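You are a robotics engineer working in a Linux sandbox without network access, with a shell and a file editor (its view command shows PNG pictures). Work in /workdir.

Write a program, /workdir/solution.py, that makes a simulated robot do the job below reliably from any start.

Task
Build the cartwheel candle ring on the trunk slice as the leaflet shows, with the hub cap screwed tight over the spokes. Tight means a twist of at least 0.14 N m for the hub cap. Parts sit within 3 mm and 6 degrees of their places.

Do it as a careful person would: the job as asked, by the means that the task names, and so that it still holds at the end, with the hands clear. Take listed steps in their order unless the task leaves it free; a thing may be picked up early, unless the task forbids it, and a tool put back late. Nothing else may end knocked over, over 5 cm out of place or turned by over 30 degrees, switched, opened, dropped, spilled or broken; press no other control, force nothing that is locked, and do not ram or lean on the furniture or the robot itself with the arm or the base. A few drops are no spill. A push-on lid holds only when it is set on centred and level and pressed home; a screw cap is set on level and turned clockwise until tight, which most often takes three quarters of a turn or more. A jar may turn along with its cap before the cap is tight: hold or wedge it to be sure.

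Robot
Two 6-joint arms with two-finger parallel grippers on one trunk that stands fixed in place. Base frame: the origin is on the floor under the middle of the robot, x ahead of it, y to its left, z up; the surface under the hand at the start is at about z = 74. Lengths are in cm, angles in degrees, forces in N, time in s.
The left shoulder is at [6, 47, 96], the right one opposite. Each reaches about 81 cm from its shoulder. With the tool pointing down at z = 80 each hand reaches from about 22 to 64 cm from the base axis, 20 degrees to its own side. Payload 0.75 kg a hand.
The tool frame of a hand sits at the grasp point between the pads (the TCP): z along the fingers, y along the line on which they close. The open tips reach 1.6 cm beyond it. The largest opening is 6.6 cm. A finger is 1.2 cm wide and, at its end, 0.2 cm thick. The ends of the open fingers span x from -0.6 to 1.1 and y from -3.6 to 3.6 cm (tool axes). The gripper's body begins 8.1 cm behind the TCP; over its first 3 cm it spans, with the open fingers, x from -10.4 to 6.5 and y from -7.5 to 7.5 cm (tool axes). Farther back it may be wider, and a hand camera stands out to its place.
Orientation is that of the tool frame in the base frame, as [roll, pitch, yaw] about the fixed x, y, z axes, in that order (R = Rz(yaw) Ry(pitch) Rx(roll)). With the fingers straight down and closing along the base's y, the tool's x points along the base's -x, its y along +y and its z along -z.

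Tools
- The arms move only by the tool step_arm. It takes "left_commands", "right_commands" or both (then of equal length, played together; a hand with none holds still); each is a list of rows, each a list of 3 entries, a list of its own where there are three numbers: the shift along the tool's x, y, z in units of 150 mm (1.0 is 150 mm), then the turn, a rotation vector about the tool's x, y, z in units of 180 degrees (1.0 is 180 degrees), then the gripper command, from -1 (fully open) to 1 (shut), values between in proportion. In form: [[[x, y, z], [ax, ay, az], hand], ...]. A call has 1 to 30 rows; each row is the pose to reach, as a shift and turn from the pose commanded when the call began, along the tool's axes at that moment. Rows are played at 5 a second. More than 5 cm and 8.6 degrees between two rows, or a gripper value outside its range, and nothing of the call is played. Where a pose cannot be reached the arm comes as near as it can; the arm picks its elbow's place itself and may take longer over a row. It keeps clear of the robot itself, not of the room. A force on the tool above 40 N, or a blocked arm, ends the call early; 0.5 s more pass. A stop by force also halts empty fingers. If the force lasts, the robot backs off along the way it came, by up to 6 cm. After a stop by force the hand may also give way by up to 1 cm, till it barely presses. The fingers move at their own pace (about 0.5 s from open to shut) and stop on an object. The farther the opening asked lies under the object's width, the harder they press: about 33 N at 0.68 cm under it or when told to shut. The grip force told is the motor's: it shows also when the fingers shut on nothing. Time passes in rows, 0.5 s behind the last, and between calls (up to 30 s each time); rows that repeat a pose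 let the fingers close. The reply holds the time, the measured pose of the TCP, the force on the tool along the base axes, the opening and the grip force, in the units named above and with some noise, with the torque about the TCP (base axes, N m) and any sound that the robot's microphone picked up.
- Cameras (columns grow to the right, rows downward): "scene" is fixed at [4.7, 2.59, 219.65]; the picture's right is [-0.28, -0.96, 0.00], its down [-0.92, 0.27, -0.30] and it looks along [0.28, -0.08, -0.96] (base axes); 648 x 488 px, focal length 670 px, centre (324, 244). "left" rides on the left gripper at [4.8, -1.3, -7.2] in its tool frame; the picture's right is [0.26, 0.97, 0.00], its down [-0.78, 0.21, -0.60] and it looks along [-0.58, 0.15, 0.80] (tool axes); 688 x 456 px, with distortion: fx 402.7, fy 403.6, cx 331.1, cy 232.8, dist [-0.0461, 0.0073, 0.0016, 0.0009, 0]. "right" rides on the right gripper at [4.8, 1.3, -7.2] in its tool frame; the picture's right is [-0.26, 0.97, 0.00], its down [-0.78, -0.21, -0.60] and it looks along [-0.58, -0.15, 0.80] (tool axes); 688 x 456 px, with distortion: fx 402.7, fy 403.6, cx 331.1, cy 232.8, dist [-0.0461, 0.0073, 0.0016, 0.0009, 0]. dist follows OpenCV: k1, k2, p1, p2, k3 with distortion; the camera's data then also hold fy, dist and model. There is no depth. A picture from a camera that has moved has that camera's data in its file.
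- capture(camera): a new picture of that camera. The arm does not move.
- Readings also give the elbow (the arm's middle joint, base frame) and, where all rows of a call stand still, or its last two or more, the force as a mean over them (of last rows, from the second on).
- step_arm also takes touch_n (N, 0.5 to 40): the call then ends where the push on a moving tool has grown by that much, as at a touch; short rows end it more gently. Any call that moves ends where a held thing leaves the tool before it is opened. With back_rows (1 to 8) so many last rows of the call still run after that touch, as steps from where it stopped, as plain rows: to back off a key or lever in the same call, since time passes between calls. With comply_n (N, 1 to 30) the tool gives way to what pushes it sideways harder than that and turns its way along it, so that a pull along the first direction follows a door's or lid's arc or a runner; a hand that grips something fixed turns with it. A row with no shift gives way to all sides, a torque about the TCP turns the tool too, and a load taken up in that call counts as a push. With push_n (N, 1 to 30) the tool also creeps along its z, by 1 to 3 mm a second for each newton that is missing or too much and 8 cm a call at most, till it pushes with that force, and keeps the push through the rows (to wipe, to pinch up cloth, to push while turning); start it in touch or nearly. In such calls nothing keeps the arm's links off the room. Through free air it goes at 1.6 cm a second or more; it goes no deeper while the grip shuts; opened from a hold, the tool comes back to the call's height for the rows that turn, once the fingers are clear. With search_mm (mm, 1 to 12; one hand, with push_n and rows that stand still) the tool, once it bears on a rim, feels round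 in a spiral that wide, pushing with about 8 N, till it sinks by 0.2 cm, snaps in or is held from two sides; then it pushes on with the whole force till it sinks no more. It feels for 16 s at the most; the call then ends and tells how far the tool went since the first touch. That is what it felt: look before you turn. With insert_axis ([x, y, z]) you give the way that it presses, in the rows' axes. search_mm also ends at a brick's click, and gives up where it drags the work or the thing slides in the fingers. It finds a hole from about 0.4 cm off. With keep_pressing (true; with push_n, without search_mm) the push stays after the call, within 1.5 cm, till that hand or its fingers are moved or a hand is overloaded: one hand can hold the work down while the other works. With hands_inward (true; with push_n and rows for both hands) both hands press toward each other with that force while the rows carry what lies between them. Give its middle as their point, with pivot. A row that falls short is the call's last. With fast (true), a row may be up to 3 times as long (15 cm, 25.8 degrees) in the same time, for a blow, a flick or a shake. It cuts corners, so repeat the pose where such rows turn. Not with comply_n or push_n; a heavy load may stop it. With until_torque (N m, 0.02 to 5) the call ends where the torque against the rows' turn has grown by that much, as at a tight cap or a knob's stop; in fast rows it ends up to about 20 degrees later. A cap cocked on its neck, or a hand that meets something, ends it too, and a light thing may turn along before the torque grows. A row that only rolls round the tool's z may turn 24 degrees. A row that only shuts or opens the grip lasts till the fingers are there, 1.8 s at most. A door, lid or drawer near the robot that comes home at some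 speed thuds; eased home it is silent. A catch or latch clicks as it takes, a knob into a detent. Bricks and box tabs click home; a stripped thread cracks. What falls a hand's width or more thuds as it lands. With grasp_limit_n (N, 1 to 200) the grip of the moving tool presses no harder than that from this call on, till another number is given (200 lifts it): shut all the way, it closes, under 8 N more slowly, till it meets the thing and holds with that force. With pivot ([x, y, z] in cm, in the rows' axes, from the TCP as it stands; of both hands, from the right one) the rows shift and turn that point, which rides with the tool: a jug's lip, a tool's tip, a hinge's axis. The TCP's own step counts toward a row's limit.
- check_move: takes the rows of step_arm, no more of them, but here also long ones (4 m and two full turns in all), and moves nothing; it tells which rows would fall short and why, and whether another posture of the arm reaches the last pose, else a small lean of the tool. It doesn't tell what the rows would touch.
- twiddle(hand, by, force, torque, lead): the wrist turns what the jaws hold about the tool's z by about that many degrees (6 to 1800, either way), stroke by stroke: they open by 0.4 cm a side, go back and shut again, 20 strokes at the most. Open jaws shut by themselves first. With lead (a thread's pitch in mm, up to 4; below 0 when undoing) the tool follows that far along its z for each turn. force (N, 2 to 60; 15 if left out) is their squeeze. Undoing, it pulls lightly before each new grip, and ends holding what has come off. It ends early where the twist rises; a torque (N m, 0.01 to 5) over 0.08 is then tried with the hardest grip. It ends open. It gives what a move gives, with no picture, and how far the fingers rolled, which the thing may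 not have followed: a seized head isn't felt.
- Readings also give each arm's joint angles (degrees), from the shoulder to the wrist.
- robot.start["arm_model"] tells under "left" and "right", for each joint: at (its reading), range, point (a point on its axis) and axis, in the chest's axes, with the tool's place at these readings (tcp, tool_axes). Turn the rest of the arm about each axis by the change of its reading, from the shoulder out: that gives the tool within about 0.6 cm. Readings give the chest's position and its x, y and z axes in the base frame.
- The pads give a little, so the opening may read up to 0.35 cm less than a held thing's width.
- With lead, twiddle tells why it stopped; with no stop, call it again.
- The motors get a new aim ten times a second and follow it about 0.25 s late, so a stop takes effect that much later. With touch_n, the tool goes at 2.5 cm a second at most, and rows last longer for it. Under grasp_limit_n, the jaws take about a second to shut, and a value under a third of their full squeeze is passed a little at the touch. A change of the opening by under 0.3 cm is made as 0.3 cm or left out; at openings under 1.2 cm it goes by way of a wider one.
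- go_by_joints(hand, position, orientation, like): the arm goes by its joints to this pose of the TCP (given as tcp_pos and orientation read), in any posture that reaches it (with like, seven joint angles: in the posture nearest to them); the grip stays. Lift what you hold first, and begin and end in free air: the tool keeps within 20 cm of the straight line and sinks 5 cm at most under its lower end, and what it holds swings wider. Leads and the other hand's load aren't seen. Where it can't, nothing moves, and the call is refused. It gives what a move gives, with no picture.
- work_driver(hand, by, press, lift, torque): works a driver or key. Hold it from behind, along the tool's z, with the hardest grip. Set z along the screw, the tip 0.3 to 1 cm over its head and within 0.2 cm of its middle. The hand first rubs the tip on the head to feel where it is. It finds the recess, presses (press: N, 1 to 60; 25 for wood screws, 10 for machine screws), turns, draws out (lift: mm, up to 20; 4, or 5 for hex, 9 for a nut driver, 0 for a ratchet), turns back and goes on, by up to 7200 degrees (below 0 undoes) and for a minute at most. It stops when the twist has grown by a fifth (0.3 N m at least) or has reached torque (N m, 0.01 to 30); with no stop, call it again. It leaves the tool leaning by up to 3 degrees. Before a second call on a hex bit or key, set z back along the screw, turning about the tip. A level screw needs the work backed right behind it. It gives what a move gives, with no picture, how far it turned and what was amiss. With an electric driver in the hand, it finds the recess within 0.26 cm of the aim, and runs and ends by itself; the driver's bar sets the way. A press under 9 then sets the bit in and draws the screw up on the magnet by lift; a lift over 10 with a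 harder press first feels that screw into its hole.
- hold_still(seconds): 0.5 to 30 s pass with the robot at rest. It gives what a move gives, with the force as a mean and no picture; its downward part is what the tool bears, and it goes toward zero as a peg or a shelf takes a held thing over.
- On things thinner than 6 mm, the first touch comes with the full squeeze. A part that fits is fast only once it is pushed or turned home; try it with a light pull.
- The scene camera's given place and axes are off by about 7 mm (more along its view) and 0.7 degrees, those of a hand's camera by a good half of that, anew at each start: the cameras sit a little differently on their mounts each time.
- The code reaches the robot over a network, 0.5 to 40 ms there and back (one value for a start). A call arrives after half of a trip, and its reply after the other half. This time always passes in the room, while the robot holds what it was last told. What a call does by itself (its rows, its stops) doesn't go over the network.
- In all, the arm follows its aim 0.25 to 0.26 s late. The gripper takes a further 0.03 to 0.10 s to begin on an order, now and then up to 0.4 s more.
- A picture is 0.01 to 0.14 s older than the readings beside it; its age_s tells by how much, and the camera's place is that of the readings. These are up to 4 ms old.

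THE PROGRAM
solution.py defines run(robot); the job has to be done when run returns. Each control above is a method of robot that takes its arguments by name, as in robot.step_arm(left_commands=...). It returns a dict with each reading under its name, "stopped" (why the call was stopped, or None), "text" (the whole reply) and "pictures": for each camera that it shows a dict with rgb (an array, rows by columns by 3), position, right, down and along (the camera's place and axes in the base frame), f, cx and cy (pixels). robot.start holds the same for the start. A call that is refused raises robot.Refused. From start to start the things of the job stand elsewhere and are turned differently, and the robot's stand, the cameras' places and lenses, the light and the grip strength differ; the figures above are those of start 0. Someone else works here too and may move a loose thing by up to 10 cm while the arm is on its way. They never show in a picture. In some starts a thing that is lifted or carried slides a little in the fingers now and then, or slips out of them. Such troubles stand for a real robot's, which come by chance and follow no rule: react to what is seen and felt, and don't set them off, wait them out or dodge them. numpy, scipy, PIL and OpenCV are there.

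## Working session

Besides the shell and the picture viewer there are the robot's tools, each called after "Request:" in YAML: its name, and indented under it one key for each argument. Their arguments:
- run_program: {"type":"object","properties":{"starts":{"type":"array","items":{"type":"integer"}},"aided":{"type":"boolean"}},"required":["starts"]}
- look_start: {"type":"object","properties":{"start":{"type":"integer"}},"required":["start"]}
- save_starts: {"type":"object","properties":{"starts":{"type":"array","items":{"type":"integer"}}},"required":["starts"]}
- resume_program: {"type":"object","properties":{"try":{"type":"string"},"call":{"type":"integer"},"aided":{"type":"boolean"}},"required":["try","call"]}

Start 0 reads:
t: 0.0
left_tcp_pos: [28.84, 0.13, 104.66]
left_orientation: [179.0, -0.4, 179.7]
left_contact_force: [-1.6, 3.3, -1.9]
left_torque: [-0.14, -0.04, -0.01]
left_gripper_width: 6.6
left_grip_force: 0.2
left_joint angles: [64.1, 41.2, 0.0, 29.5, 0.0, 110.5, 63.7]
left_elbow: [16.6, 25.19, 114.7]
right_tcp_pos: [44.94, -40.02, 105.44]
right_orientation: [-179.7, -0.9, -179.9]
right_contact_force: [0.3, 0.4, -0.2]
right_torque: [0.02, 0.05, 0.04]
right_gripper_width: 6.6
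right_grip_force: 0.0
right_joint angles: [10.2, 7.6, 0.0, 81.5, -0.1, 91.8, 10.1]
right_elbow: [15.7, -45.21, 124.91]
chest position: [-0.0, 0.0, 95.99]
chest axes: [[1.0, 0.0, 0.0], [0.0, 1.0, 0.0], [0.0, 0.0, 1.0]]
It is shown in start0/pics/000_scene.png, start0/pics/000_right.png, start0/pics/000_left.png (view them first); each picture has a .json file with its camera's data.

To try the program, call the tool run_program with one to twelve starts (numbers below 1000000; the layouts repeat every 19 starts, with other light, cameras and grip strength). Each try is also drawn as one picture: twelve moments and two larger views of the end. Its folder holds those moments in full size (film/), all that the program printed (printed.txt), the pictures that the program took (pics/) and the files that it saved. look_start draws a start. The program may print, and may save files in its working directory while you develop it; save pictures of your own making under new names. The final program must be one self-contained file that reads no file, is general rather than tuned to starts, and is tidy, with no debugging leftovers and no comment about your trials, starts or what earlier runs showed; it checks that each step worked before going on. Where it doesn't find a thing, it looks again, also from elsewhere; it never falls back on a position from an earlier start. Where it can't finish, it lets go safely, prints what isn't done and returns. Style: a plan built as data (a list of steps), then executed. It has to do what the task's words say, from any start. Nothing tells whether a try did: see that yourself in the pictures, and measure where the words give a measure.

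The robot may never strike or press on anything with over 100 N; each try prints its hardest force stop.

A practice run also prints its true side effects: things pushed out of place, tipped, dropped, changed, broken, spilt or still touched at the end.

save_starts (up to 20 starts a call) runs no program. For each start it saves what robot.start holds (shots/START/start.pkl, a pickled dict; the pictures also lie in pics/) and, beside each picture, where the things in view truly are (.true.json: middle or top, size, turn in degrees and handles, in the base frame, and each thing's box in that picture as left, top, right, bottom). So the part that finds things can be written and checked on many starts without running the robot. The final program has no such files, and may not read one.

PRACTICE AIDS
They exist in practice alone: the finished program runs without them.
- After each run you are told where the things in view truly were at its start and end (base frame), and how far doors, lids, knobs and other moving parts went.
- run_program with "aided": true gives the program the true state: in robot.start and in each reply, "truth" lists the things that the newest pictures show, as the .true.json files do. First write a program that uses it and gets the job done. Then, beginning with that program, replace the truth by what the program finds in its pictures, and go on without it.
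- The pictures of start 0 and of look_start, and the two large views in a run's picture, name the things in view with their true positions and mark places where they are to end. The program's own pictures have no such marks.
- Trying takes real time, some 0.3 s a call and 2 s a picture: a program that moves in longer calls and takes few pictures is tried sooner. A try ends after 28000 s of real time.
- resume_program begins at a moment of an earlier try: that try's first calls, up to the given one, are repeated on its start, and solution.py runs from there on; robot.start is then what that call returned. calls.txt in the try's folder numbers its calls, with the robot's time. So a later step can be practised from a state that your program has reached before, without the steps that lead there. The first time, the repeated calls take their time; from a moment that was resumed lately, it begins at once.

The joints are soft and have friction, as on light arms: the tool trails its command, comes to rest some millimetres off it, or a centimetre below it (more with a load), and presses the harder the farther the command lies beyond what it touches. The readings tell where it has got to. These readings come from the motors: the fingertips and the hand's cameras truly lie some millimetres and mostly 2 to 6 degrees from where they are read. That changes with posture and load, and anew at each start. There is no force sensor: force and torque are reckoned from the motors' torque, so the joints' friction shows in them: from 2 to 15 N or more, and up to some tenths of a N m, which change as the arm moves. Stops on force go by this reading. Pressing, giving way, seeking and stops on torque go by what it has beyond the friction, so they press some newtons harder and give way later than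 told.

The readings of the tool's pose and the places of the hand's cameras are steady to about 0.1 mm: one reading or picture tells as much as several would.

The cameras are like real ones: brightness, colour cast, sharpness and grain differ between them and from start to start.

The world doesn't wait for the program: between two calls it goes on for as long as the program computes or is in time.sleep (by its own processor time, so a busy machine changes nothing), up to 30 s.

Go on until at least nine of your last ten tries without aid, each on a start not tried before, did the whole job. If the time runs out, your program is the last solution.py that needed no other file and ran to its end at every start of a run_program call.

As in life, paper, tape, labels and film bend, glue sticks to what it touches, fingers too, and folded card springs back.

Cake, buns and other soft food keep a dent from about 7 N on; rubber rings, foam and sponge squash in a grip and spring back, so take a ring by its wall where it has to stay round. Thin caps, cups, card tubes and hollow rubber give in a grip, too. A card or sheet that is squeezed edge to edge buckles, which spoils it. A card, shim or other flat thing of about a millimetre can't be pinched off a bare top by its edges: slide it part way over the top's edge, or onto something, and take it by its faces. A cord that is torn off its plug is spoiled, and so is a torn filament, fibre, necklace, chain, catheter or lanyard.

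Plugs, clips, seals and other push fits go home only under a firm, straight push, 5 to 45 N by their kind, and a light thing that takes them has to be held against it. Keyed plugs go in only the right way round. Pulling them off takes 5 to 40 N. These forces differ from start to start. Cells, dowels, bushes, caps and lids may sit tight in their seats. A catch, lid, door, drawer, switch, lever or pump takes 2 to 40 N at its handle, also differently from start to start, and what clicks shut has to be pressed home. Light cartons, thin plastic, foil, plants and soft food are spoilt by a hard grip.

```bash
cd /workdir; ls -laR . | head -50; cat start0/pics/*.json; nproc; free -g; python3 -c "import cv2, scipy, numpy; print(cv2.__version__, scipy.__version__, numpy.__version__)"; pip list 2>/dev/null
```

```text
.:
total 16
drwxr-xr-x  4 agent agent 4096 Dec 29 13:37 .
drwxr-xr-x 22 root  root  4096 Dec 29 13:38 ..
drwxr-xr-x  2 agent agent 4096 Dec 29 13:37 pics
drwxr-xr-x  3 agent agent 4096 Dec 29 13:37 start0

./pics:
total 8
drwxr-xr-x 2 agent agent 4096 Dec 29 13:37 .
drwxr-xr-x 4 agent agent 4096 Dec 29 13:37 ..

./start0:
total 12
drwxr-xr-x 3 agent agent 4096 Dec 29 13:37 .
drwxr-xr-x 4 agent agent 4096 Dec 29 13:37 ..
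drwxr-xr-x 2 agent agent 4096 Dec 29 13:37 pics

./start0/pics:
total 1204
drwxr-xr-x 2 agent agent   4096 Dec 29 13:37 .
drwxr-xr-x 3 agent agent   4096 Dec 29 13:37 ..
-rw-r--r-- 1 agent agent    273 Jan  1  1970 000_left.json
-rw-r--r-- 1 agent agent 379263 Jan  1  1970 000_left.png
-rw-r--r-- 1 agent agent    277 Jan  1  1970 000_right.json
-rw-r--r-- 1 agent agent 329580 Jan  1  1970 000_right.png
-rw-r--r-- 1 agent agent    193 Jan  1  1970 000_scene.json
-rw-r--r-- 1 agent agent 498038 Jan  1  1970 000_scene.png
{"position": [24.01, -1.26, 111.95], "right": [-0.2498, 0.9681, 0.0185], "down": [0.7816, 0.1904, 0.594], "along": [0.5716, 0.1628, -0.8043], "f": 402.7, "cx": 331.1, "cy": 232.8, "fy": 403.6, "dist": [-0.0461, 0.0073, 0.0016, 0.0009, 0], "model": "radial", "age_s": 0.027}{"position": [40.12, -38.75, 112.77], "right": [0.2553, 0.9668, -0.0084], "down": [0.7851, -0.2022, 0.5854], "along": [0.5642, -0.1561, -0.8107], "f": 402.7, "cx": 331.1, "cy": 232.8, "fy": 403.6, "dist": [-0.0461, 0.0073, 0.0016, 0.0009, 0], "model": "radial", "age_s": 0.019}{"position": [4.7, 2.59, 219.65], "right": [-0.2848, -0.9586, 0.0], "down": [-0.9158, 0.2721, -0.2953], "along": [0.283, -0.0841, -0.9554], "f": 670.4, "cx": 324.0, "cy": 244.0, "age_s": 0.094}2
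               total        used        free      shared  buff/cache   available
Mem:               3           0           3           0           0           3
Swap:              0           0           0
4.12.0 1.16.1 2.3.5
```

View /workdir/start0/pics/000_scene.png

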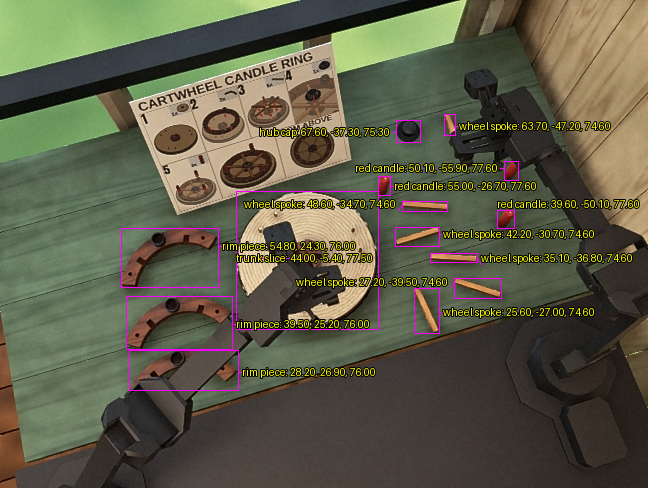

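View /workdir/start0/pics/000_right.png

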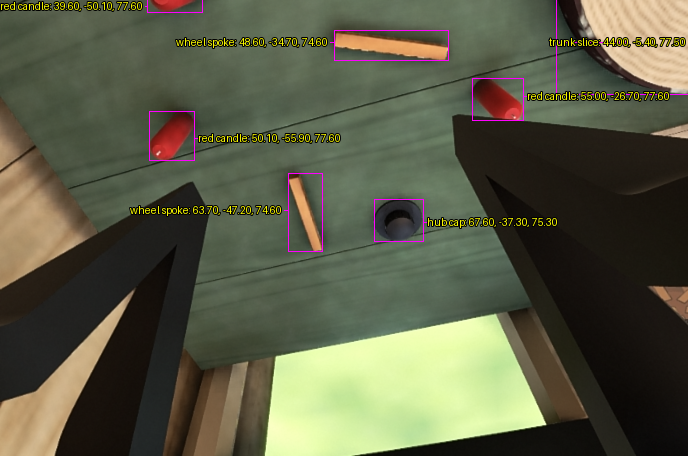

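View /workdir/start0/pics/000_left.png

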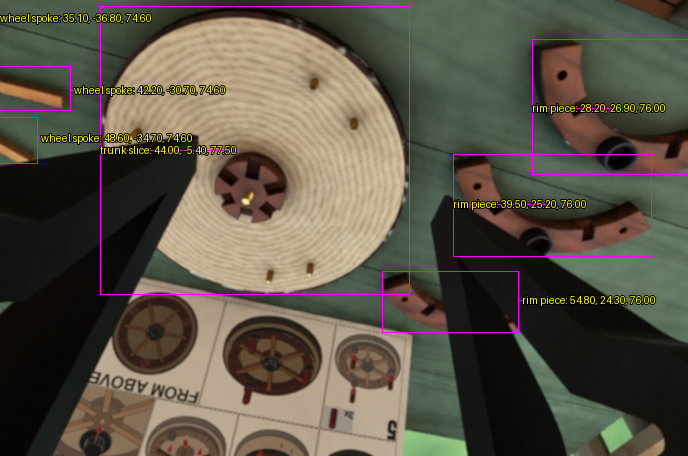

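Request:
save_starts:
  starts: [0,1,2,3,4,5,6,7,8,9,10,11,12,13,14,15,16,17,18]

```text
shots/0: start.pkl, pics/000_scene.true.json, pics/000_right.true.json, pics/000_left.true.json
shots/1: start.pkl, pics/000_scene.true.json, pics/000_right.true.json, pics/000_left.true.json
shots/2: start.pkl, pics/000_scene.true.json, pics/000_right.true.json, pics/000_left.true.json
shots/3: start.pkl, pics/000_scene.true.json, pics/000_right.true.json, pics/000_left.true.json
shots/4: start.pkl, pics/000_scene.true.json, pics/000_right.true.json, pics/000_left.true.json
shots/5: start.pkl, pics/000_scene.true.json, pics/000_right.true.json, pics/000_left.true.json
shots/6: start.pkl, pics/000_scene.true.json, pics/000_right.true.json, pics/000_left.true.json
shots/7: start.pkl, pics/000_scene.true.json, pics/000_right.true.json, pics/000_left.true.json
shots/8: start.pkl, pics/000_scene.true.json, pics/000_right.true.json, pics/000_left.true.json
shots/9: start.pkl, pics/000_scene.true.json, pics/000_right.true.json, pics/000_left.true.json
shots/10: start.pkl, pics/000_scene.true.json, pics/000_right.true.json, pics/000_left.true.json
shots/11: start.pkl, pics/000_scene.true.json, pics/000_right.true.json, pics/000_left.true.json
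shots/12: start.pkl, pics/000_scene.true.json, pics/000_right.true.json, pics/000_left.true.json
shots/13: start.pkl, pics/000_scene.true.json, pics/000_right.true.json, pics/000_left.true.json
shots/14: start.pkl, pics/000_scene.true.json, pics/000_right.true.json, pics/000_left.true.json
shots/15: start.pkl, pics/000_scene.true.json, pics/000_right.true.json, pics/000_left.true.json
shots/16: start.pkl, pics/000_scene.true.json, pics/000_right.true.json, pics/000_left.true.json
shots/17: start.pkl, pics/000_scene.true.json, pics/000_right.true.json, pics/000_left.true.json
shots/18: start.pkl, pics/000_scene.true.json, pics/000_right.true.json, pics/000_left.true.json
```

```bash
cd /workdir; ls shots/0 shots/0/pics; cat shots/0/pics/000_scene.true.json; echo; python3 -c "
import pickle
d=pickle.load(open('shots/0/start.pkl','rb'))
for k,v in d.items():
    if k=='pictures':
        for c,p in v.items(): print(c,{a:(b if a!='rgb' else b.shape) for a,b in p.items()})
    else: print(k,repr(v))
"
```

```text
shots/0:
pics
start.pkl

shots/0/pics:
000_left.json
000_left.png
000_left.true.json
000_right.json
000_right.png
000_right.true.json
000_scene.json
000_scene.png
000_scene.true.json
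{"time_s": 0.0, "things": [{"name": "trunk slice", "centre": [44.0, -5.4, 77.5], "size": [31.0, 31.0, 7.0], "yaw": 1.0, "tilt": 0, "foot_top_z": [74.0, 81.0], "box": [236, 191, 378, 329]}, {"name": "rim piece", "centre": [28.2, 26.9, 76.0], "size": [8.2, 23.1, 4.0], "yaw": -4.0, "tilt": 0, "foot_top_z": [74.0, 78.0], "box": [129, 350, 238, 390]}, {"name": "red candle", "centre": [50.1, -55.9, 77.6], "size": [2.2, 2.2, 7.2], "yaw": -132.0, "tilt": 0, "foot_top_z": [74.0, 81.2], "box": [504, 161, 518, 180]}, {"name": "rim piece", "centre": [39.5, 25.2, 76.0], "size": [8.2, 23.1, 4.0], "yaw": 0.0, "tilt": 0, "foot_top_z": [74.0, 78.0], "box": [126, 296, 232, 349]}, {"name": "red candle", "centre": [39.6, -50.1, 77.6], "size": [2.2, 2.2, 7.2], "yaw": -131.0, "tilt": 0, "foot_top_z": [74.0, 81.2], "box": [497, 210, 514, 228]}, {"name": "rim piece", "centre": [54.8, 24.3, 76.0], "size": [8.2, 23.1, 4.0], "yaw": 11.0, "tilt": 0, "foot_top_z": [74.0, 78.0], "box": [121, 228, 218, 287]}, {"name": "red candle", "centre": [55.0, -26.7, 77.6], "size": [2.2, 2.2, 7.2], "yaw": -114.0, "tilt": 0, "foot_top_z": [74.0, 81.2], "box": [378, 176, 390, 195]}, {"name": "wheel spoke", "centre": [25.6, -27.0, 74.6], "size": [10.1, 1.2, 1.2], "yaw": -175.0, "tilt": 0, "foot_top_z": [74.0, 75.2], "box": [414, 288, 439, 333]}, {"name": "wheel spoke", "centre": [42.2, -30.7, 74.6], "size": [10.1, 1.2, 1.2], "yaw": 91.0, "tilt": 0, "foot_top_z": [74.0, 75.2], "box": [395, 227, 439, 246]}, {"name": "wheel spoke", "centre": [35.1, -36.8, 74.6], "size": [10.1, 1.2, 1.2], "yaw": -110.0, "tilt": 0, "foot_top_z": [74.0, 75.2], "box": [430, 253, 477, 262]}, {"name": "wheel spoke", "centre": [48.6, -34.7, 74.6], "size": [10.1, 1.2, 1.2], "yaw": -112.0, "tilt": 0, "foot_top_z": [74.0, 75.2], "box": [402, 201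, 447, 211]}, {"name": "wheel spoke", "centre": [27.2, -39.5, 74.6], "size": [10.1, 1.2, 1.2], "yaw": 55.0, "tilt": 0, "foot_top_z": [74.0, 75.2], "box": [454, 278, 501, 298]}, {"name": "wheel spoke", "centre": [63.7, -47.2, 74.6], "size": [10.1, 1.2, 1.2], "yaw": -1.0, "tilt": 0, "foot_top_z": [74.0, 75.2], "box": [444, 114, 455, 135]}, {"name": "hub cap", "centre": [67.6, -37.3, 75.3], "size": [5.6, 5.6, 2.6], "yaw": 157.0, "tilt": 0, "foot_top_z": [74.0, 76.6], "box": [396, 120, 420, 142]}]}
stopped None
text 't: 0.0\nleft_tcp_pos: [28.84, 0.13, 104.66]\nleft_orientation: [179.0, -0.4, 179.7]\nleft_contact_force: [-1.6, 3.3, -1.9]\nleft_torque: [-0.14, -0.04, -0.01]\nleft_gripper_width: 6.6\nleft_grip_force: 0.2\nleft_joint angles: [64.1, 41.2, 0.0, 29.5, 0.0, 110.5, 63.7]\nleft_elbow: [16.6, 25.19, 114.7]\nright_tcp_pos: [44.94, -40.02, 105.44]\nright_orientation: [-179.7, -0.9, -179.9]\nright_contact_force: [0.3, 0.4, -0.2]\nright_torque: [0.02, 0.05, 0.04]\nright_gripper_width: 6.6\nright_grip_force: 0.0\nright_joint angles: [10.2, 7.6, 0.0, 81.5, -0.1, 91.8, 10.1]\nright_elbow: [15.7, -45.21, 124.91]\nchest position: [-0.0, 0.0, 95.99]\nchest axes: [[1.0, 0.0, 0.0], [0.0, 1.0, 0.0], [0.0, 0.0, 1.0]]'
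t 0.0
left_tcp_pos [28.84, 0.13, 104.66]
left_orientation [179.0, -0.4, 179.7]
left_contact_force [-1.6, 3.3, -1.9]
left_torque [-0.14, -0.04, -0.01]
left_gripper_width 6.6
left_grip_force 0.2
left_joint angles [64.1, 41.2, 0.0, 29.5, 0.0, 110.5, 63.7]
left_elbow [16.6, 25.19, 114.7]
right_tcp_pos [44.94, -40.02, 105.44]
right_orientation [-179.7, -0.9, -179.9]
right_contact_force [0.3, 0.4, -0.2]
right_torque [0.02, 0.05, 0.04]
right_gripper_width 6.6
right_grip_force 0.0
right_joint angles [10.2, 7.6, 0.0, 81.5, -0.1, 91.8, 10.1]
right_elbow [15.7, -45.21, 124.91]
chest position [-0.0, 0.0, 95.99]
chest axes [[1.0, 0.0, 0.0], [0.0, 1.0, 0.0], [0.0, 0.0, 1.0]]
scene {'position': array([  4.7 ,   2.59, 219.65]), 'right': array([-0.2848, -0.9586,  0.    ]), 'down': array([-0.9158,  0.2721, -0.2953]), 'along': array([ 0.283 , -0.0841, -0.9554]), 'f': 670.4, 'cx': 324.0, 'cy': 244.0, 'age_s': 0.094, 'rgb': (488, 648, 3)}
right {'position': array([ 40.12, -38.75, 112.77]), 'right': array([ 0.2553,  0.9668, -0.0084]), 'down': array([ 0.7851, -0.2022,  0.5854]), 'along': array([ 0.5642, -0.1561, -0.8107]), 'f': 402.7, 'cx': 331.1, 'cy': 232.8, 'fy': 403.6, 'dist': array([-0.0461,  0.0073,  0.0016,  0.0009,  0.    ]), 'model': 'radial', 'age_s': 0.019, 'rgb': (456, 688, 3)}
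left {'position': array([ 24.01,  -1.26, 111.95]), 'right': array([-0.2498,  0.9681,  0.0185]), 'down': array([0.7816, 0.1904, 0.594 ]), 'along': array([ 0.5716,  0.1628, -0.8043]), 'f': 402.7, 'cx': 331.1, 'cy': 232.8, 'fy': 403.6, 'dist': array([-0.0461,  0.0073,  0.0016,  0.0009,  0.    ]), 'model': 'radial', 'age_s': 0.027, 'rgb': (456, 688, 3)}
arm_model {'left': {'at': [64.06, 41.15, 0.0, 29.46, -0.02, 110.47, 63.71], 'range': [[-175.0, 175.0], [-104.0, 70.0], [0.0, 0.0], [2.0, 178.0], [-175.0, 175.0], [-105.0, 126.0], [-175.0, 175.0]], 'point': [[6.0, 47.0, -4.81], [6.0, 47.0, 0.0], [6.0, 47.0, 0.0], [16.6, 25.21, 18.67], [24.85, 8.25, 25.31], [28.98, -0.23, 28.63], [28.9, -0.05, 18.15]], 'axis': [[0.0, 0.0, -1.0], [0.8992, 0.4375, 0.0], [0.0, 0.0, 0.0], [0.8992, 0.4375, 0.0], [-0.4127, 0.8483, -0.3319], [0.8992, 0.4376, 0.0004], [0.0079, -0.0172, 0.9998]], 'slides': [False, False, False, False, False, False, False], 'tcp': [28.83, 0.11, 8.65], 'tool_axes': [[-1.0, 0.005, 0.0072], [0.0052, 0.9998, 0.0172], [-0.0071, 0.0172, -0.9998]]}, 'right': {'at': [10.22, 7.64, 0.0, 81.47, -0.09, 91.84, 10.06], 'range': [[-175.0, 175.0], [-104.0, 70.0], [0.0, 0.0], [2.0, 178.0], [-175.0, 175.0], [-105.0, 126.0], [-175.0, 175.0]], 'point': [[6.0, -47.0, -4.8], [6.0, -47.0, 0.0], [6.0, -47.0, 0.0], [15.73, -45.24, 28.94], [35.41, -41.7, 29.26], [45.25, -39.92, 29.41], [45.09, -39.97, 18.94]], 'axis': [[0.0, 0.0, 1.0], [-0.1775, 0.9841, 0.0], [0.0, 0.0, 0.0], [-0.1775, 0.9841, 0.0], [0.984, 0.1775, 0.0157], [-0.1775, 0.9841, -0.0016], [-0.0159, -0.0045, -0.9999]], 'slides': [False, False, False, False, False, False, False], 'tcp': [44.94, -40.01, 9.44], 'tool_axes': [[-0.9999, -0.002, 0.0151], [-0.002, 1.0, -0.0044], [-0.0151, -0.0045, -0.9999]]}}
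```

```bash
cd /workdir; mkdir -p tmp; python3 -c "
import pickle, cv2, numpy as np
ims=[]
for s in range(19):
    d=pickle.load(open(f'shots/{s}/start.pkl','rb'))
    im=d['pictures']['scene']['rgb'][:,:,::-1].copy()
    cv2.putText(im,str(s),(10,30),0,1,(0,0,255),2)
    ims.append(im)
ims.append(ims[0]*0)
for k in range(0,20,4):
    cv2.imwrite(f'tmp/sc{k//4}.png',np.vstack([np.hstack(ims[k:k+2]),np.hstack(ims[k+2:k+4])]))
im=ims[0][30:225,115:365]
cv2.imwrite('tmp/leaf.png',cv2.resize(im,None,fx=5,fy=5,interpolation=cv2.INTER_CUBIC))
"
```

```text
(no output)
```

View /workdir/tmp/leaf.png

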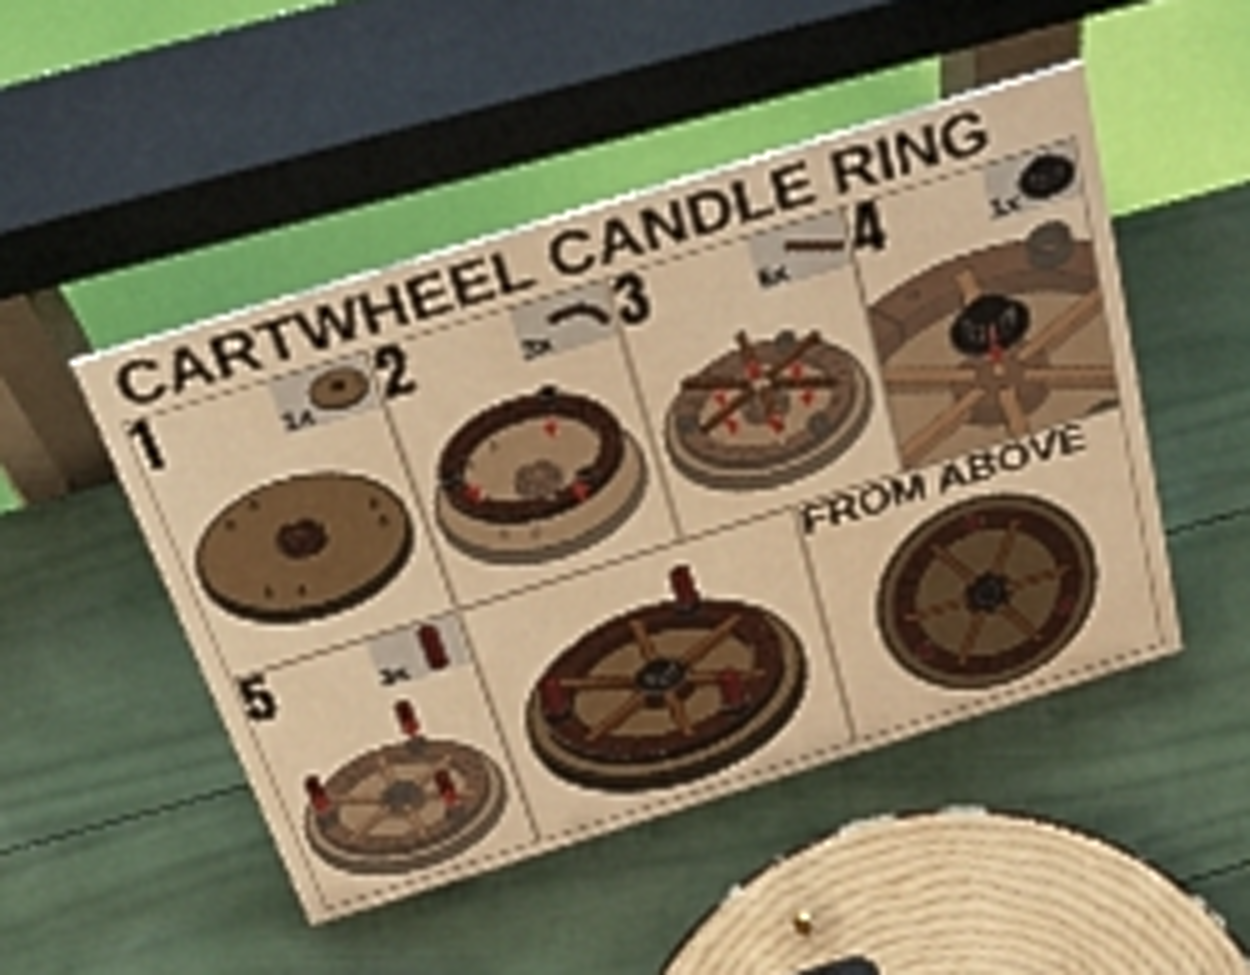

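View /workdir/tmp/sc0.png

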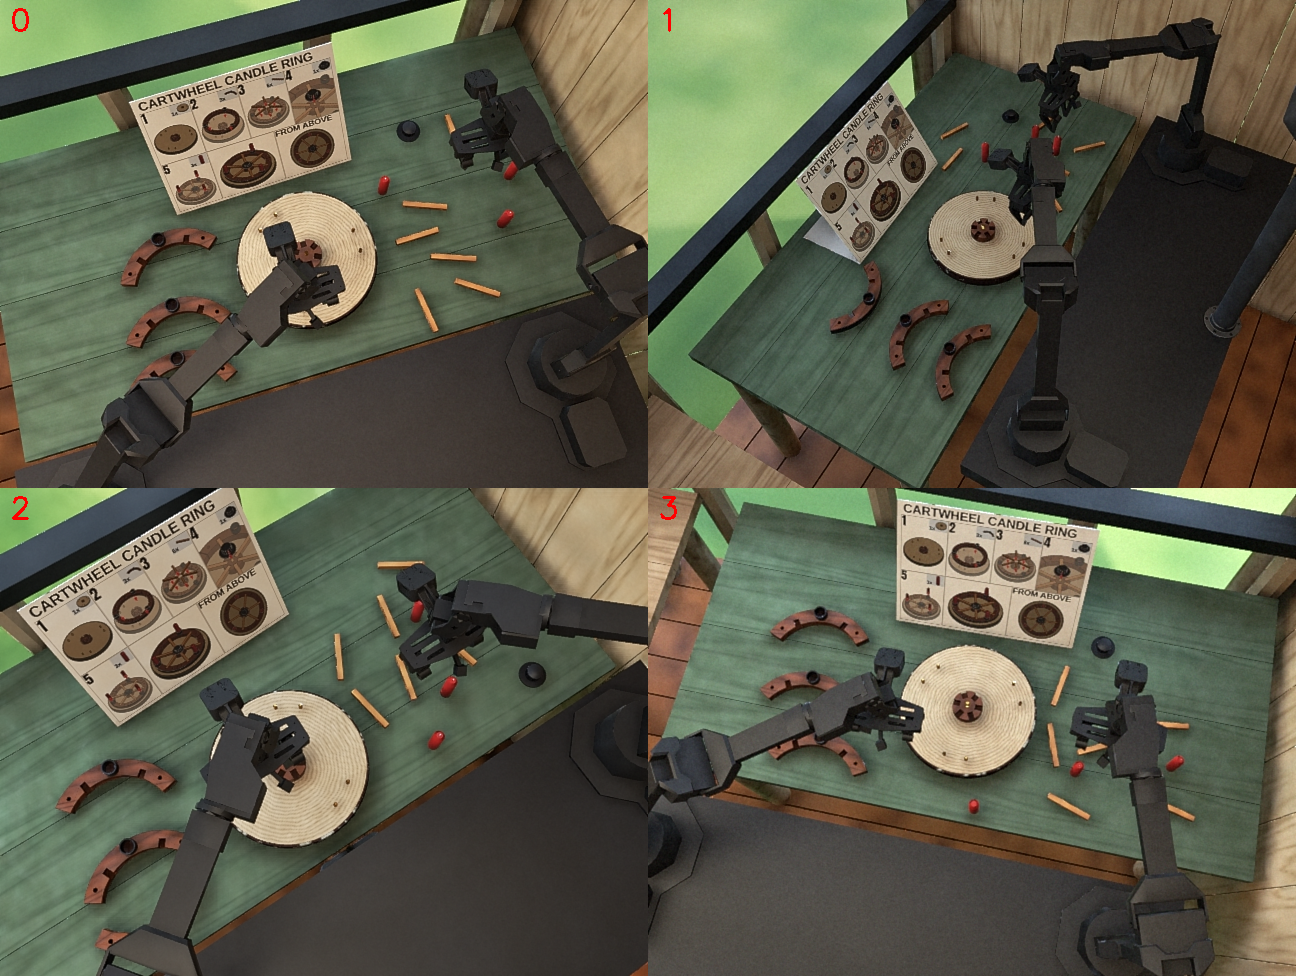

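View /workdir/tmp/sc1.png

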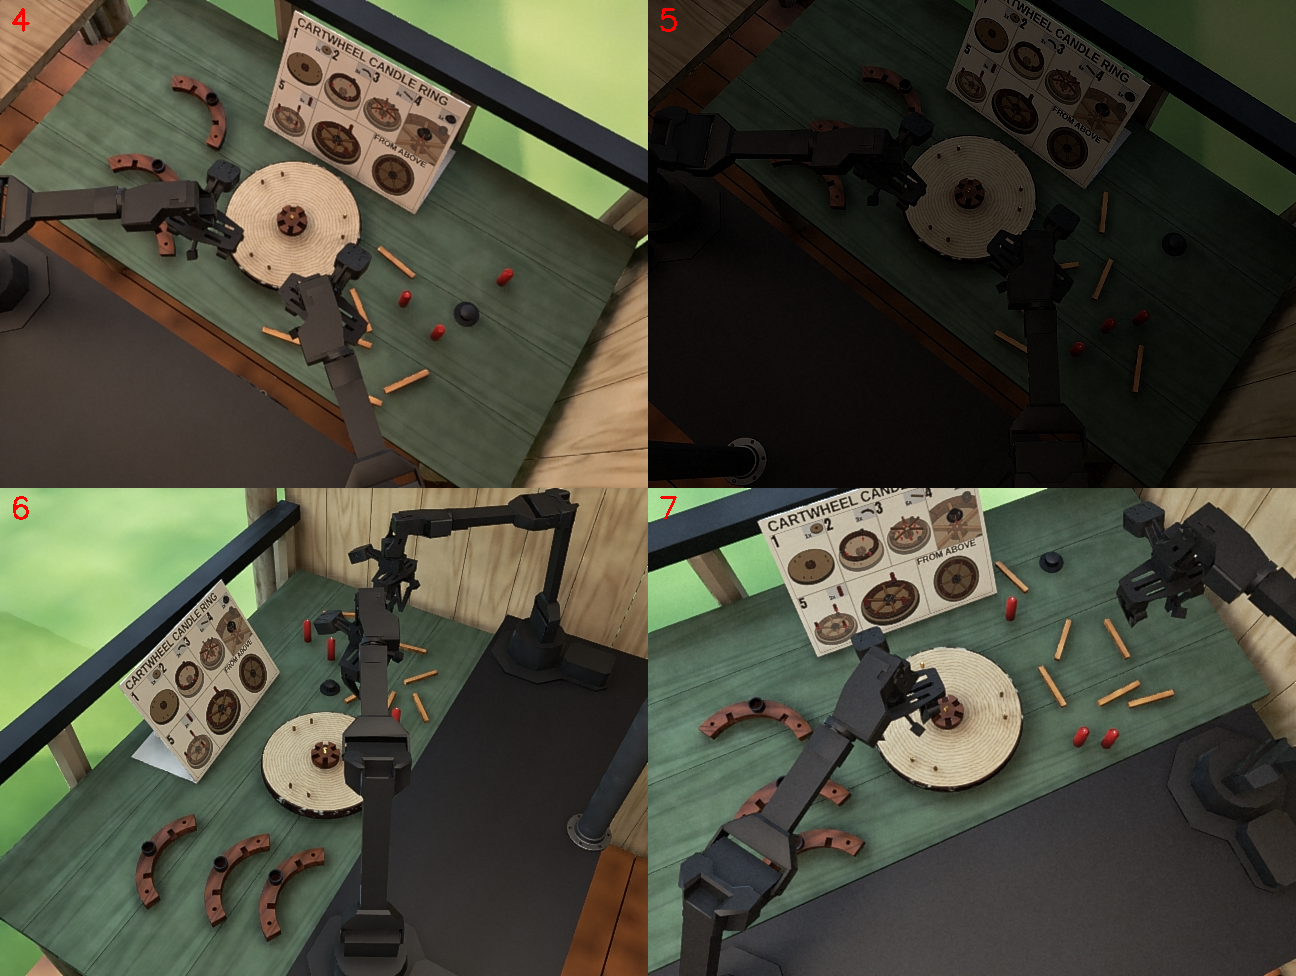

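```bash
cd /workdir; python3 -c "
import pickle, json, numpy as np
for s in range(19):
    d=pickle.load(open(f'shots/{s}/start.pkl','rb'))
    T={}
    for c in ['scene','left','right']:
        for t in json.load(open(f'shots/{s}/pics/000_{c}.true.json'))['things']:
            T[(t['name'],tuple(t['centre']))]=t
    p=d['pictures']['scene']
    print('---',s,'L',d['left_tcp_pos'],'R',d['right_tcp_pos'],'cam',p['position'],p['f'],p['rgb'].shape,d['chest position'], d['arm_model']['left']['point'][1],d['arm_model']['right']['point'][1], d['pictures']['left']['f'], d['pictures']['left']['rgb'].shape)
    for n in ['trunk slice','rim piece','wheel spoke','red candle','hub cap']:
        ts=[t for t in T.values() if t['name']==n]
        print('  ',n,ts[0]['size'] if ts else None,ts[0]['foot_top_z'] if ts else None,' '.join('(%.0f,%.0f|%.0f)'%(t['centre'][0],t['centre'][1],t['yaw']) for t in ts))
    o=[t for t in T.values() if t['name'] not in ['trunk slice','rim piece','wheel spoke','red candle','hub cap']]
    if o: print(o)
"
```

```text
--- 0 L [28.84, 0.13, 104.66] R [44.94, -40.02, 105.44] cam [  4.7    2.59 219.65] 670.4 (488, 648, 3) [-0.0, 0.0, 95.99] [6.0, 47.0, 0.0] [6.0, -47.0, 0.0] 402.7 (456, 688, 3)
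   trunk slice [31.0, 31.0, 7.0] [74.0, 81.0] (44,-5|1)
   rim piece [8.2, 23.1, 4.0] [74.0, 78.0] (28,27|-4) (40,25|0) (55,24|11)
   wheel spoke [10.1, 1.2, 1.2] [74.0, 75.2] (26,-27|-175) (42,-31|91) (35,-37|-110) (49,-35|-112) (27,-40|55) (64,-47|-1)
   red candle [2.2, 2.2, 7.2] [74.0, 81.2] (50,-56|-132) (40,-50|-131) (55,-27|-114)
   hub cap [5.6, 5.6, 2.6] [74.0, 76.6] (68,-37|157)
--- 1 L [27.92, 7.44, 105.16] R [35.41, -22.1, 104.94] cam [ -6.44  97.91 225.11] 670.4 (488, 648, 3) [0.01, 0.0, 95.99] [6.0, 47.0, 0.0] [6.0, -47.0, 0.0] 402.7 (456, 688, 3)
   trunk slice [31.0, 31.0, 7.0] [74.0, 81.0] (45,0|-95)
   rim piece [8.2, 23.1, 4.0] [74.0, 78.0] (32,35|-2) (46,34|-6) (63,33|-174)
   wheel spoke [10.1, 1.2, 1.2] [74.0, 75.2] (34,-22|143) (49,-49|73) (67,-22|-94) (73,-32|65) (33,-47|-134) (38,-33|-2)
   red candle [2.2, 2.2, 7.2] [74.0, 81.2] (48,-40|-51) (41,-40|-70) (58,-27|-63)
   hub cap [5.6, 5.6, 2.6] [74.0, 76.6] (60,-47|169)
--- 2 L [33.38, 11.4, 101.42] R [35.32, -22.2, 98.8] cam [ 14.03  14.01 188.89] 597.9 (488, 648, 3) [0.01, -0.01, 95.99] [6.0, 47.0, 0.0] [6.0, -47.0, 0.0] 402.7 (456, 688, 3)
   trunk slice [31.0, 31.0, 7.0] [74.0, 81.0] (38,6|178)
   rim piece [8.2, 23.1, 4.0] [74.0, 78.0] (27,41|-176) (38,40|-3) (54,36|-19)
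   wheel spoke [10.1, 1.2, 1.2] [74.0, 75.2] (40,-14|9) (41,-36|-168) (52,-15|151) (63,-38|-122) (41,-24|-16) (54,-28|168)
   red candle [2.2, 2.2, 7.2] [74.0, 81.2] (27,-20|134) (51,-33|-99) (34,-29|142)
   hub cap [5.6, 5.6, 2.6] [74.0, 76.6] (28,-46|6)
[{'name': 'leaflet', 'centre': [74.6, 10.3, 87.3], 'size': [42.0, 19.3, 26.5], 'yaw': -87.0, 'tilt': 0, 'foot_top_z': [74.0, 100.5], 'box': [494, 272, 696, 476]}]
--- 3 L [35.06, 2.65, 100.39] R [37.42, -36.7, 107.98] cam [  4.62 -19.87 220.28] 670.4 (488, 648, 3) [0.0, 0.01, 96.0] [6.0, 47.0, 0.0] [6.0, -47.0, 0.0] 402.7 (456, 688, 3)
   trunk slice [31.0, 31.0, 7.0] [74.0, 81.0] (49,-10|-92)
   rim piece [8.2, 23.1, 4.0] [74.0, 78.0] (34,21|0) (47,26|0) (63,28|7)
   wheel spoke [10.1, 1.2, 1.2] [74.0, 75.2] (46,-30|-161) (36,-58|76) (47,-40|117) (32,-36|-108) (60,-29|-10) (55,-54|-82)
   red candle [2.2, 2.2, 7.2] [74.0, 81.2] (28,-15|-78) (46,-57|-62) (40,-36|-159)
   hub cap [5.6, 5.6, 2.6] [74.0, 76.6] (71,-38|-140)
--- 4 L [33.67, 10.42, 101.76] R [31.43, -16.0, 105.02] cam [ 10.54 -29.97 217.76] 670.4 (488, 648, 3) [0.01, -0.02, 95.99] [6.0, 47.0, 0.0] [6.0, -47.0, 0.0] 402.7 (456, 688, 3)
   trunk slice [31.0, 31.0, 7.0] [74.0, 81.0] (52,6|-93)
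   rim piece [8.2, 23.1, 4.0] [74.0, 78.0] (34,35|3) (45,39|-2) (66,40|-25)
   wheel spoke [10.1, 1.2, 1.2] [74.0, 75.2] (30,-7|103) (38,-19|-79) (37,-34|-33) (29,-27|102) (44,-18|-126) (58,-18|-99)
   red candle [2.2, 2.2, 7.2] [74.0, 81.2] (48,-34|-173) (51,-24|-125) (67,-40|67)
   hub cap [5.6, 5.6, 2.6] [74.0, 76.6] (56,-37|-85)
--- 5 L [34.44, 7.52, 103.45] R [35.23, -22.43, 103.86] cam [  5.72 -33.31 219.65] 670.4 (488, 648, 3) [-0.0, 0.01, 95.99] [6.0, 47.0, 0.0] [6.0, -47.0, 0.0] 402.7 (456, 688, 3)
   trunk slice [31.0, 31.0, 7.0] [74.0, 81.0] (51,2|-87)
   rim piece [8.2, 23.1, 4.0] [74.0, 78.0] (34,34|2) (44,32|-3) (61,32|-14)
   wheel spoke [10.1, 1.2, 1.2] [74.0, 75.2] (38,-26|-99) (50,-24|137) (31,-27|97) (54,-34|-167) (43,-51|26) (68,-25|-151)
   red candle [2.2, 2.2, 7.2] [74.0, 81.2] (52,-45|102) (38,-38|-101) (46,-40|-165)
   hub cap [5.6, 5.6, 2.6] [74.0, 76.6] (72,-42|2)
--- 6 L [28.17, 6.29, 108.04] R [36.31, -20.68, 104.26] cam [ -8.71  87.83 195.57] 631.4 (488, 648, 3) [-0.0, -0.0, 96.0] [6.0, 47.0, 0.0] [6.0, -47.0, 0.0] 402.7 (456, 688, 3)
   trunk slice [31.0, 31.0, 7.0] [74.0, 81.0] (39,6|179)
   rim piece [8.2, 23.1, 4.0] [74.0, 78.0] (29,38|1) (41,41|4) (57,45|13)
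   wheel spoke [10.1, 1.2, 1.2] [74.0, 75.2] (34,-20|-83) (26,-23|133) (39,-43|7) (31,-34|-127) (64,-47|-156) (42,-20|65)
   red candle [2.2, 2.2, 7.2] [74.0, 81.2] (29,-14|-164) (56,-29|-34) (66,-32|-46)
   hub cap [5.6, 5.6, 2.6] [74.0, 76.6] (51,-18|0)
--- 7 L [34.97, 3.4, 99.13] R [33.7, -39.24, 107.12] cam [  0.87   6.88 187.8 ] 582.5 (488, 648, 3) [0.0, 0.01, 95.99] [6.0, 47.0, 0.0] [6.0, -47.0, 0.0] 402.7 (456, 688, 3)
   trunk slice [31.0, 31.0, 7.0] [74.0, 81.0] (42,-7|-16)
   rim piece [8.2, 23.1, 4.0] [74.0, 78.0] (28,29|1) (39,28|-8) (57,29|-25)
   wheel spoke [10.1, 1.2, 1.2] [74.0, 75.2] (29,-47|-98) (40,-30|-178) (32,-42|-86) (44,-48|-2) (49,-37|-43) (68,-34|16)
   red candle [2.2, 2.2, 7.2] [74.0, 81.2] (26,-29|-23) (59,-29|7) (24,-34|172)
   hub cap [5.6, 5.6, 2.6] [74.0, 76.6] (68,-44|-136)
[{'name': 'leaflet', 'centre': [75.5, -8.3, 87.3], 'size': [42.0, 19.3, 26.5], 'yaw': -92.0, 'tilt': 0, 'foot_top_z': [74.0, 100.5], 'box': [456, 245, 696, 477]}]
--- 8 L [34.66, 6.4, 101.75] R [41.24, -21.75, 99.11] cam [-49.51 156.98 232.22] 670.4 (488, 648, 3) [0.0, -0.01, 96.02] [6.0, 47.0, 0.0] [6.0, -47.0, 0.0] 402.7 (456, 688, 3)
   trunk slice [31.0, 31.0, 7.0] [74.0, 81.0] (44,4|5)
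   rim piece [8.2, 23.1, 4.0] [74.0, 78.0] (28,40|176) (40,39|3) (52,44|172)
   wheel spoke [10.1, 1.2, 1.2] [74.0, 75.2] (23,-22|79) (28,-29|-105) (44,-24|-101) (30,-41|-116) (51,-29|-125) (69,-37|149)
   red candle [2.2, 2.2, 7.2] [74.0, 81.2] (23,-34|128) (54,-42|-40) (38,-36|-152)
   hub cap [5.6, 5.6, 2.6] [74.0, 76.6] (64,-24|13)
[{'name': 'leaflet', 'centre': [73.7, 6.9, 87.3], 'size': [42.0, 19.3, 26.5], 'yaw': -88.0, 'tilt': 0, 'foot_top_z': [74.0, 100.5], 'box': [444, 237, 696, 477]}]
--- 9 L [28.26, 5.69, 104.69] R [38.11, -27.85, 107.88] cam [ 11.55 -55.46 215.56] 644.7 (488, 648, 3) [0.01, -0.01, 96.0] [6.0, 47.0, 0.0] [6.0, -47.0, 0.0] 402.7 (456, 688, 3)
   trunk slice [31.0, 31.0, 7.0] [74.0, 81.0] (53,-10|-90)
   rim piece [8.2, 23.1, 4.0] [74.0, 78.0] (38,25|1) (52,23|-6) (65,23|4)
   wheel spoke [10.1, 1.2, 1.2] [74.0, 75.2] (45,-63|-166) (68,-37|-175) (34,-8|86) (61,-31|18) (55,-56|3) (47,-32|62)
   red candle [2.2, 2.2, 7.2] [74.0, 81.2] (40,-49|43) (63,-41|174) (71,-30|31)
   hub cap [5.6, 5.6, 2.6] [74.0, 76.6] (38,-40|82)
--- 10 L [28.02, 6.99, 108.03] R [30.97, -16.93, 108.06] cam [ -6.56 -17.43 221.33] 670.4 (488, 648, 3) [0.0, -0.01, 96.02] [6.0, 47.0, 0.0] [6.0, -47.0, 0.0] 402.7 (456, 688, 3)
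   trunk slice [31.0, 31.0, 7.0] [74.0, 81.0] (52,4|-89)
   rim piece [8.2, 23.1, 4.0] [74.0, 78.0] (32,35|-5) (46,38|-7) (63,41|172)
   wheel spoke [10.1, 1.2, 1.2] [74.0, 75.2] (33,-26|42) (66,-23|160) (30,-4|54) (45,-15|-179) (77,-37|142) (48,-45|46)
   red candle [2.2, 2.2, 7.2] [74.0, 81.2] (41,-24|63) (37,-17|-86) (43,-32|56)
   hub cap [5.6, 5.6, 2.6] [74.0, 76.6] (54,-22|106)
--- 11 L [35.13, 0.68, 96.01] R [33.01, -39.52, 102.14] cam [ 21.47   5.99 191.75] 483.2 (488, 648, 3) [-0.01, -0.01, 96.0] [6.0, 47.0, 0.0] [6.0, -47.0, 0.0] 402.7 (456, 688, 3)
   trunk slice [31.0, 31.0, 7.0] [74.0, 81.0] (48,-10|-90)
   rim piece [8.2, 23.1, 4.0] [74.0, 78.0] (34,24|-1) (45,20|3) (61,26|-174)
   wheel spoke [10.1, 1.2, 1.2] [74.0, 75.2] (32,-38|98) (30,-9|-86) (36,-48|-4) (69,-39|-143) (63,-58|126) (54,-40|-42)
   red candle [2.2, 2.2, 7.2] [74.0, 81.2] (50,-56|-122) (44,-41|85) (47,-50|108)
   hub cap [5.6, 5.6, 2.6] [74.0, 76.6] (40,-56|-10)
[{'name': 'leaflet', 'centre': [78.5, -4.6, 87.3], 'size': [42.0, 19.3, 26.5], 'yaw': -89.0, 'tilt': 0, 'foot_top_z': [74.0, 100.5], 'box': [512, 292, 696, 476]}]
--- 12 L [33.07, 12.44, 105.29] R [37.39, -18.33, 100.4] cam [ 24.13  12.1  189.56] 506.3 (488, 648, 3) [0.01, -0.01, 96.0] [6.0, 47.0, 0.0] [6.0, -47.0, 0.0] 402.7 (456, 688, 3)
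   trunk slice [31.0, 31.0, 7.0] [74.0, 81.0] (50,5|-95)
   rim piece [8.2, 23.1, 4.0] [74.0, 78.0] (32,36|0) (46,37|-8) (59,40|-173)
   wheel spoke [10.1, 1.2, 1.2] [74.0, 75.2] (27,-8|-94) (34,-36|115) (46,-35|1) (68,-27|9) (42,-43|128) (55,-24|54)
   red candle [2.2, 2.2, 7.2] [74.0, 81.2] (57,-48|-122) (42,-24|-153) (40,-16|-91)
   hub cap [5.6, 5.6, 2.6] [74.0, 76.6] (69,-40|-141)
--- 13 L [34.65, 6.09, 96.04] R [39.72, -30.56, 105.97] cam [ 11.53   5.97 188.7 ] 504.8 (488, 648, 3) [0.01, -0.0, 96.0] [6.0, 47.0, 0.0] [6.0, -47.0, 0.0] 402.7 (456, 688, 3)
   trunk slice [31.0, 31.0, 7.0] [74.0, 81.0] (49,4|-77)
   rim piece [8.2, 23.1, 4.0] [74.0, 78.0] (32,40|-1) (45,37|-1) (60,42|-172)
   wheel spoke [10.1, 1.2, 1.2] [74.0, 75.2] (31,-30|-84) (54,-26|30) (43,-32|61) (28,-16|90) (56,-38|169) (67,-23|-171)
   red candle [2.2, 2.2, 7.2] [74.0, 81.2] (44,-22|159) (52,-18|24) (30,-38|-124)
   hub cap [5.6, 5.6, 2.6] [74.0, 76.6] (42,-45|-22)
--- 14 L [27.66, 8.41, 107.72] R [41.7, -29.31, 105.71] cam [ 24.51   8.48 188.28] 541.7 (488, 648, 3) [0.02, 0.01, 96.01] [6.0, 47.0, 0.0] [6.0, -47.0, 0.0] 402.7 (456, 688, 3)
   trunk slice [31.0, 31.0, 7.0] [74.0, 81.0] (55,6|-88)
   rim piece [8.2, 23.1, 4.0] [74.0, 78.0] (39,38|11) (53,37|-4) (66,36|170)
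   wheel spoke [10.1, 1.2, 1.2] [74.0, 75.2] (34,2|84) (45,-21|79) (47,-32|147) (39,-47|-135) (55,-17|-87) (36,-29|-79)
   red candle [2.2, 2.2, 7.2] [74.0, 81.2] (35,-8|145) (37,-16|86) (44,-39|-113)
   hub cap [5.6, 5.6, 2.6] [74.0, 76.6] (58,-37|-101)
--- 15 L [33.61, 10.69, 98.71] R [26.68, -10.95, 106.08] cam [-55.2  168.63 208.05] 670.4 (488, 648, 3) [0.0, -0.01, 95.99] [6.0, 47.0, 0.0] [6.0, -47.0, 0.0] 402.7 (456, 688, 3)
   trunk slice [31.0, 31.0, 7.0] [74.0, 81.0] (45,5|-91)
   rim piece [8.2, 23.1, 4.0] [74.0, 78.0] (27,40|-4) (40,34|4) (56,38|-14)
   wheel spoke [10.1, 1.2, 1.2] [74.0, 75.2] (47,-38|170) (31,-48|-132) (54,-20|1) (29,-17|-167) (39,-29|2) (68,-25|-165)
   red candle [2.2, 2.2, 7.2] [74.0, 81.2] (24,6|-152) (46,-15|-70) (60,-15|-111)
   hub cap [5.6, 5.6, 2.6] [74.0, 76.6] (27,-32|15)
[{'name': 'leaflet', 'centre': [74.9, 5.0, 87.3], 'size': [42.0, 19.3, 26.5], 'yaw': -90.0, 'tilt': 0, 'foot_top_z': [74.0, 100.5], 'box': [377, 258, 696, 478]}]
--- 16 L [34.74, 5.74, 100.81] R [32.14, -26.71, 107.89] cam [ -5.42 -18.41 222.88] 670.4 (488, 648, 3) [-0.0, 0.01, 96.0] [6.0, 47.0, 0.0] [6.0, -47.0, 0.0] 402.7 (456, 688, 3)
   trunk slice [31.0, 31.0, 7.0] [74.0, 81.0] (47,2|-91)
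   rim piece [8.2, 23.1, 4.0] [74.0, 78.0] (28,35|-3) (39,33|0) (52,32|9)
   wheel spoke [10.1, 1.2, 1.2] [74.0, 75.2] (29,-36|-84) (26,-20|74) (32,-54|-127) (57,-27|-66) (41,-35|2) (57,-50|101)
   red candle [2.2, 2.2, 7.2] [74.0, 81.2] (38,-50|178) (37,-19|83) (74,-24|145)
   hub cap [5.6, 5.6, 2.6] [74.0, 76.6] (60,-40|-172)
[{'name': 'leaflet', 'centre': [75.3, 1.4, 87.3], 'size': [42.0, 19.3, 26.5], 'yaw': -89.0, 'tilt': 0, 'foot_top_z': [74.0, 100.5], 'box': [463, 247, 696, 477]}]
--- 17 L [35.01, 2.99, 96.02] R [42.2, -27.0, 99.88] cam [ 30.45 -40.97 188.04] 512.4 (488, 648, 3) [0.0, -0.0, 96.0] [6.0, 47.0, 0.0] [6.0, -47.0, 0.0] 402.7 (456, 688, 3)
   trunk slice [31.0, 31.0, 7.0] [74.0, 81.0] (60,-7|-85)
   rim piece [8.2, 23.1, 4.0] [74.0, 78.0] (42,26|-4) (56,27|14) (72,30|-171)
   wheel spoke [10.1, 1.2, 1.2] [74.0, 75.2] (62,-40|5) (41,-32|169) (42,-28|-6) (69,-30|-58) (59,-32|-159) (50,-49|-72)
   red candle [2.2, 2.2, 7.2] [74.0, 81.2] (43,-43|123) (38,-47|130) (39,-13|62)
   hub cap [5.6, 5.6, 2.6] [74.0, 76.6] (75,-50|99)
--- 18 L [33.04, 12.25, 101.92] R [35.68, -21.49, 101.46] cam [ 18.3   14.27 186.47] 533.5 (488, 648, 3) [-0.02, -0.0, 96.0] [6.0, 47.0, 0.0] [6.0, -47.0, 0.0] 402.7 (456, 688, 3)
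   trunk slice [31.0, 31.0, 7.0] [74.0, 81.0] (46,5|-86)
   rim piece [8.2, 23.1, 4.0] [74.0, 78.0] (27,38|8) (39,37|5) (60,44|-24)
   wheel spoke [10.1, 1.2, 1.2] [74.0, 75.2] (57,-16|-169) (31,-38|-144) (36,-17|132) (47,-18|-108) (25,-25|-53) (62,-26|-157)
   red candle [2.2, 2.2, 7.2] [74.0, 81.2] (26,-14|-130) (54,-26|109) (43,-34|-16)
   hub cap [5.6, 5.6, 2.6] [74.0, 76.6] (33,-28|-169)
```

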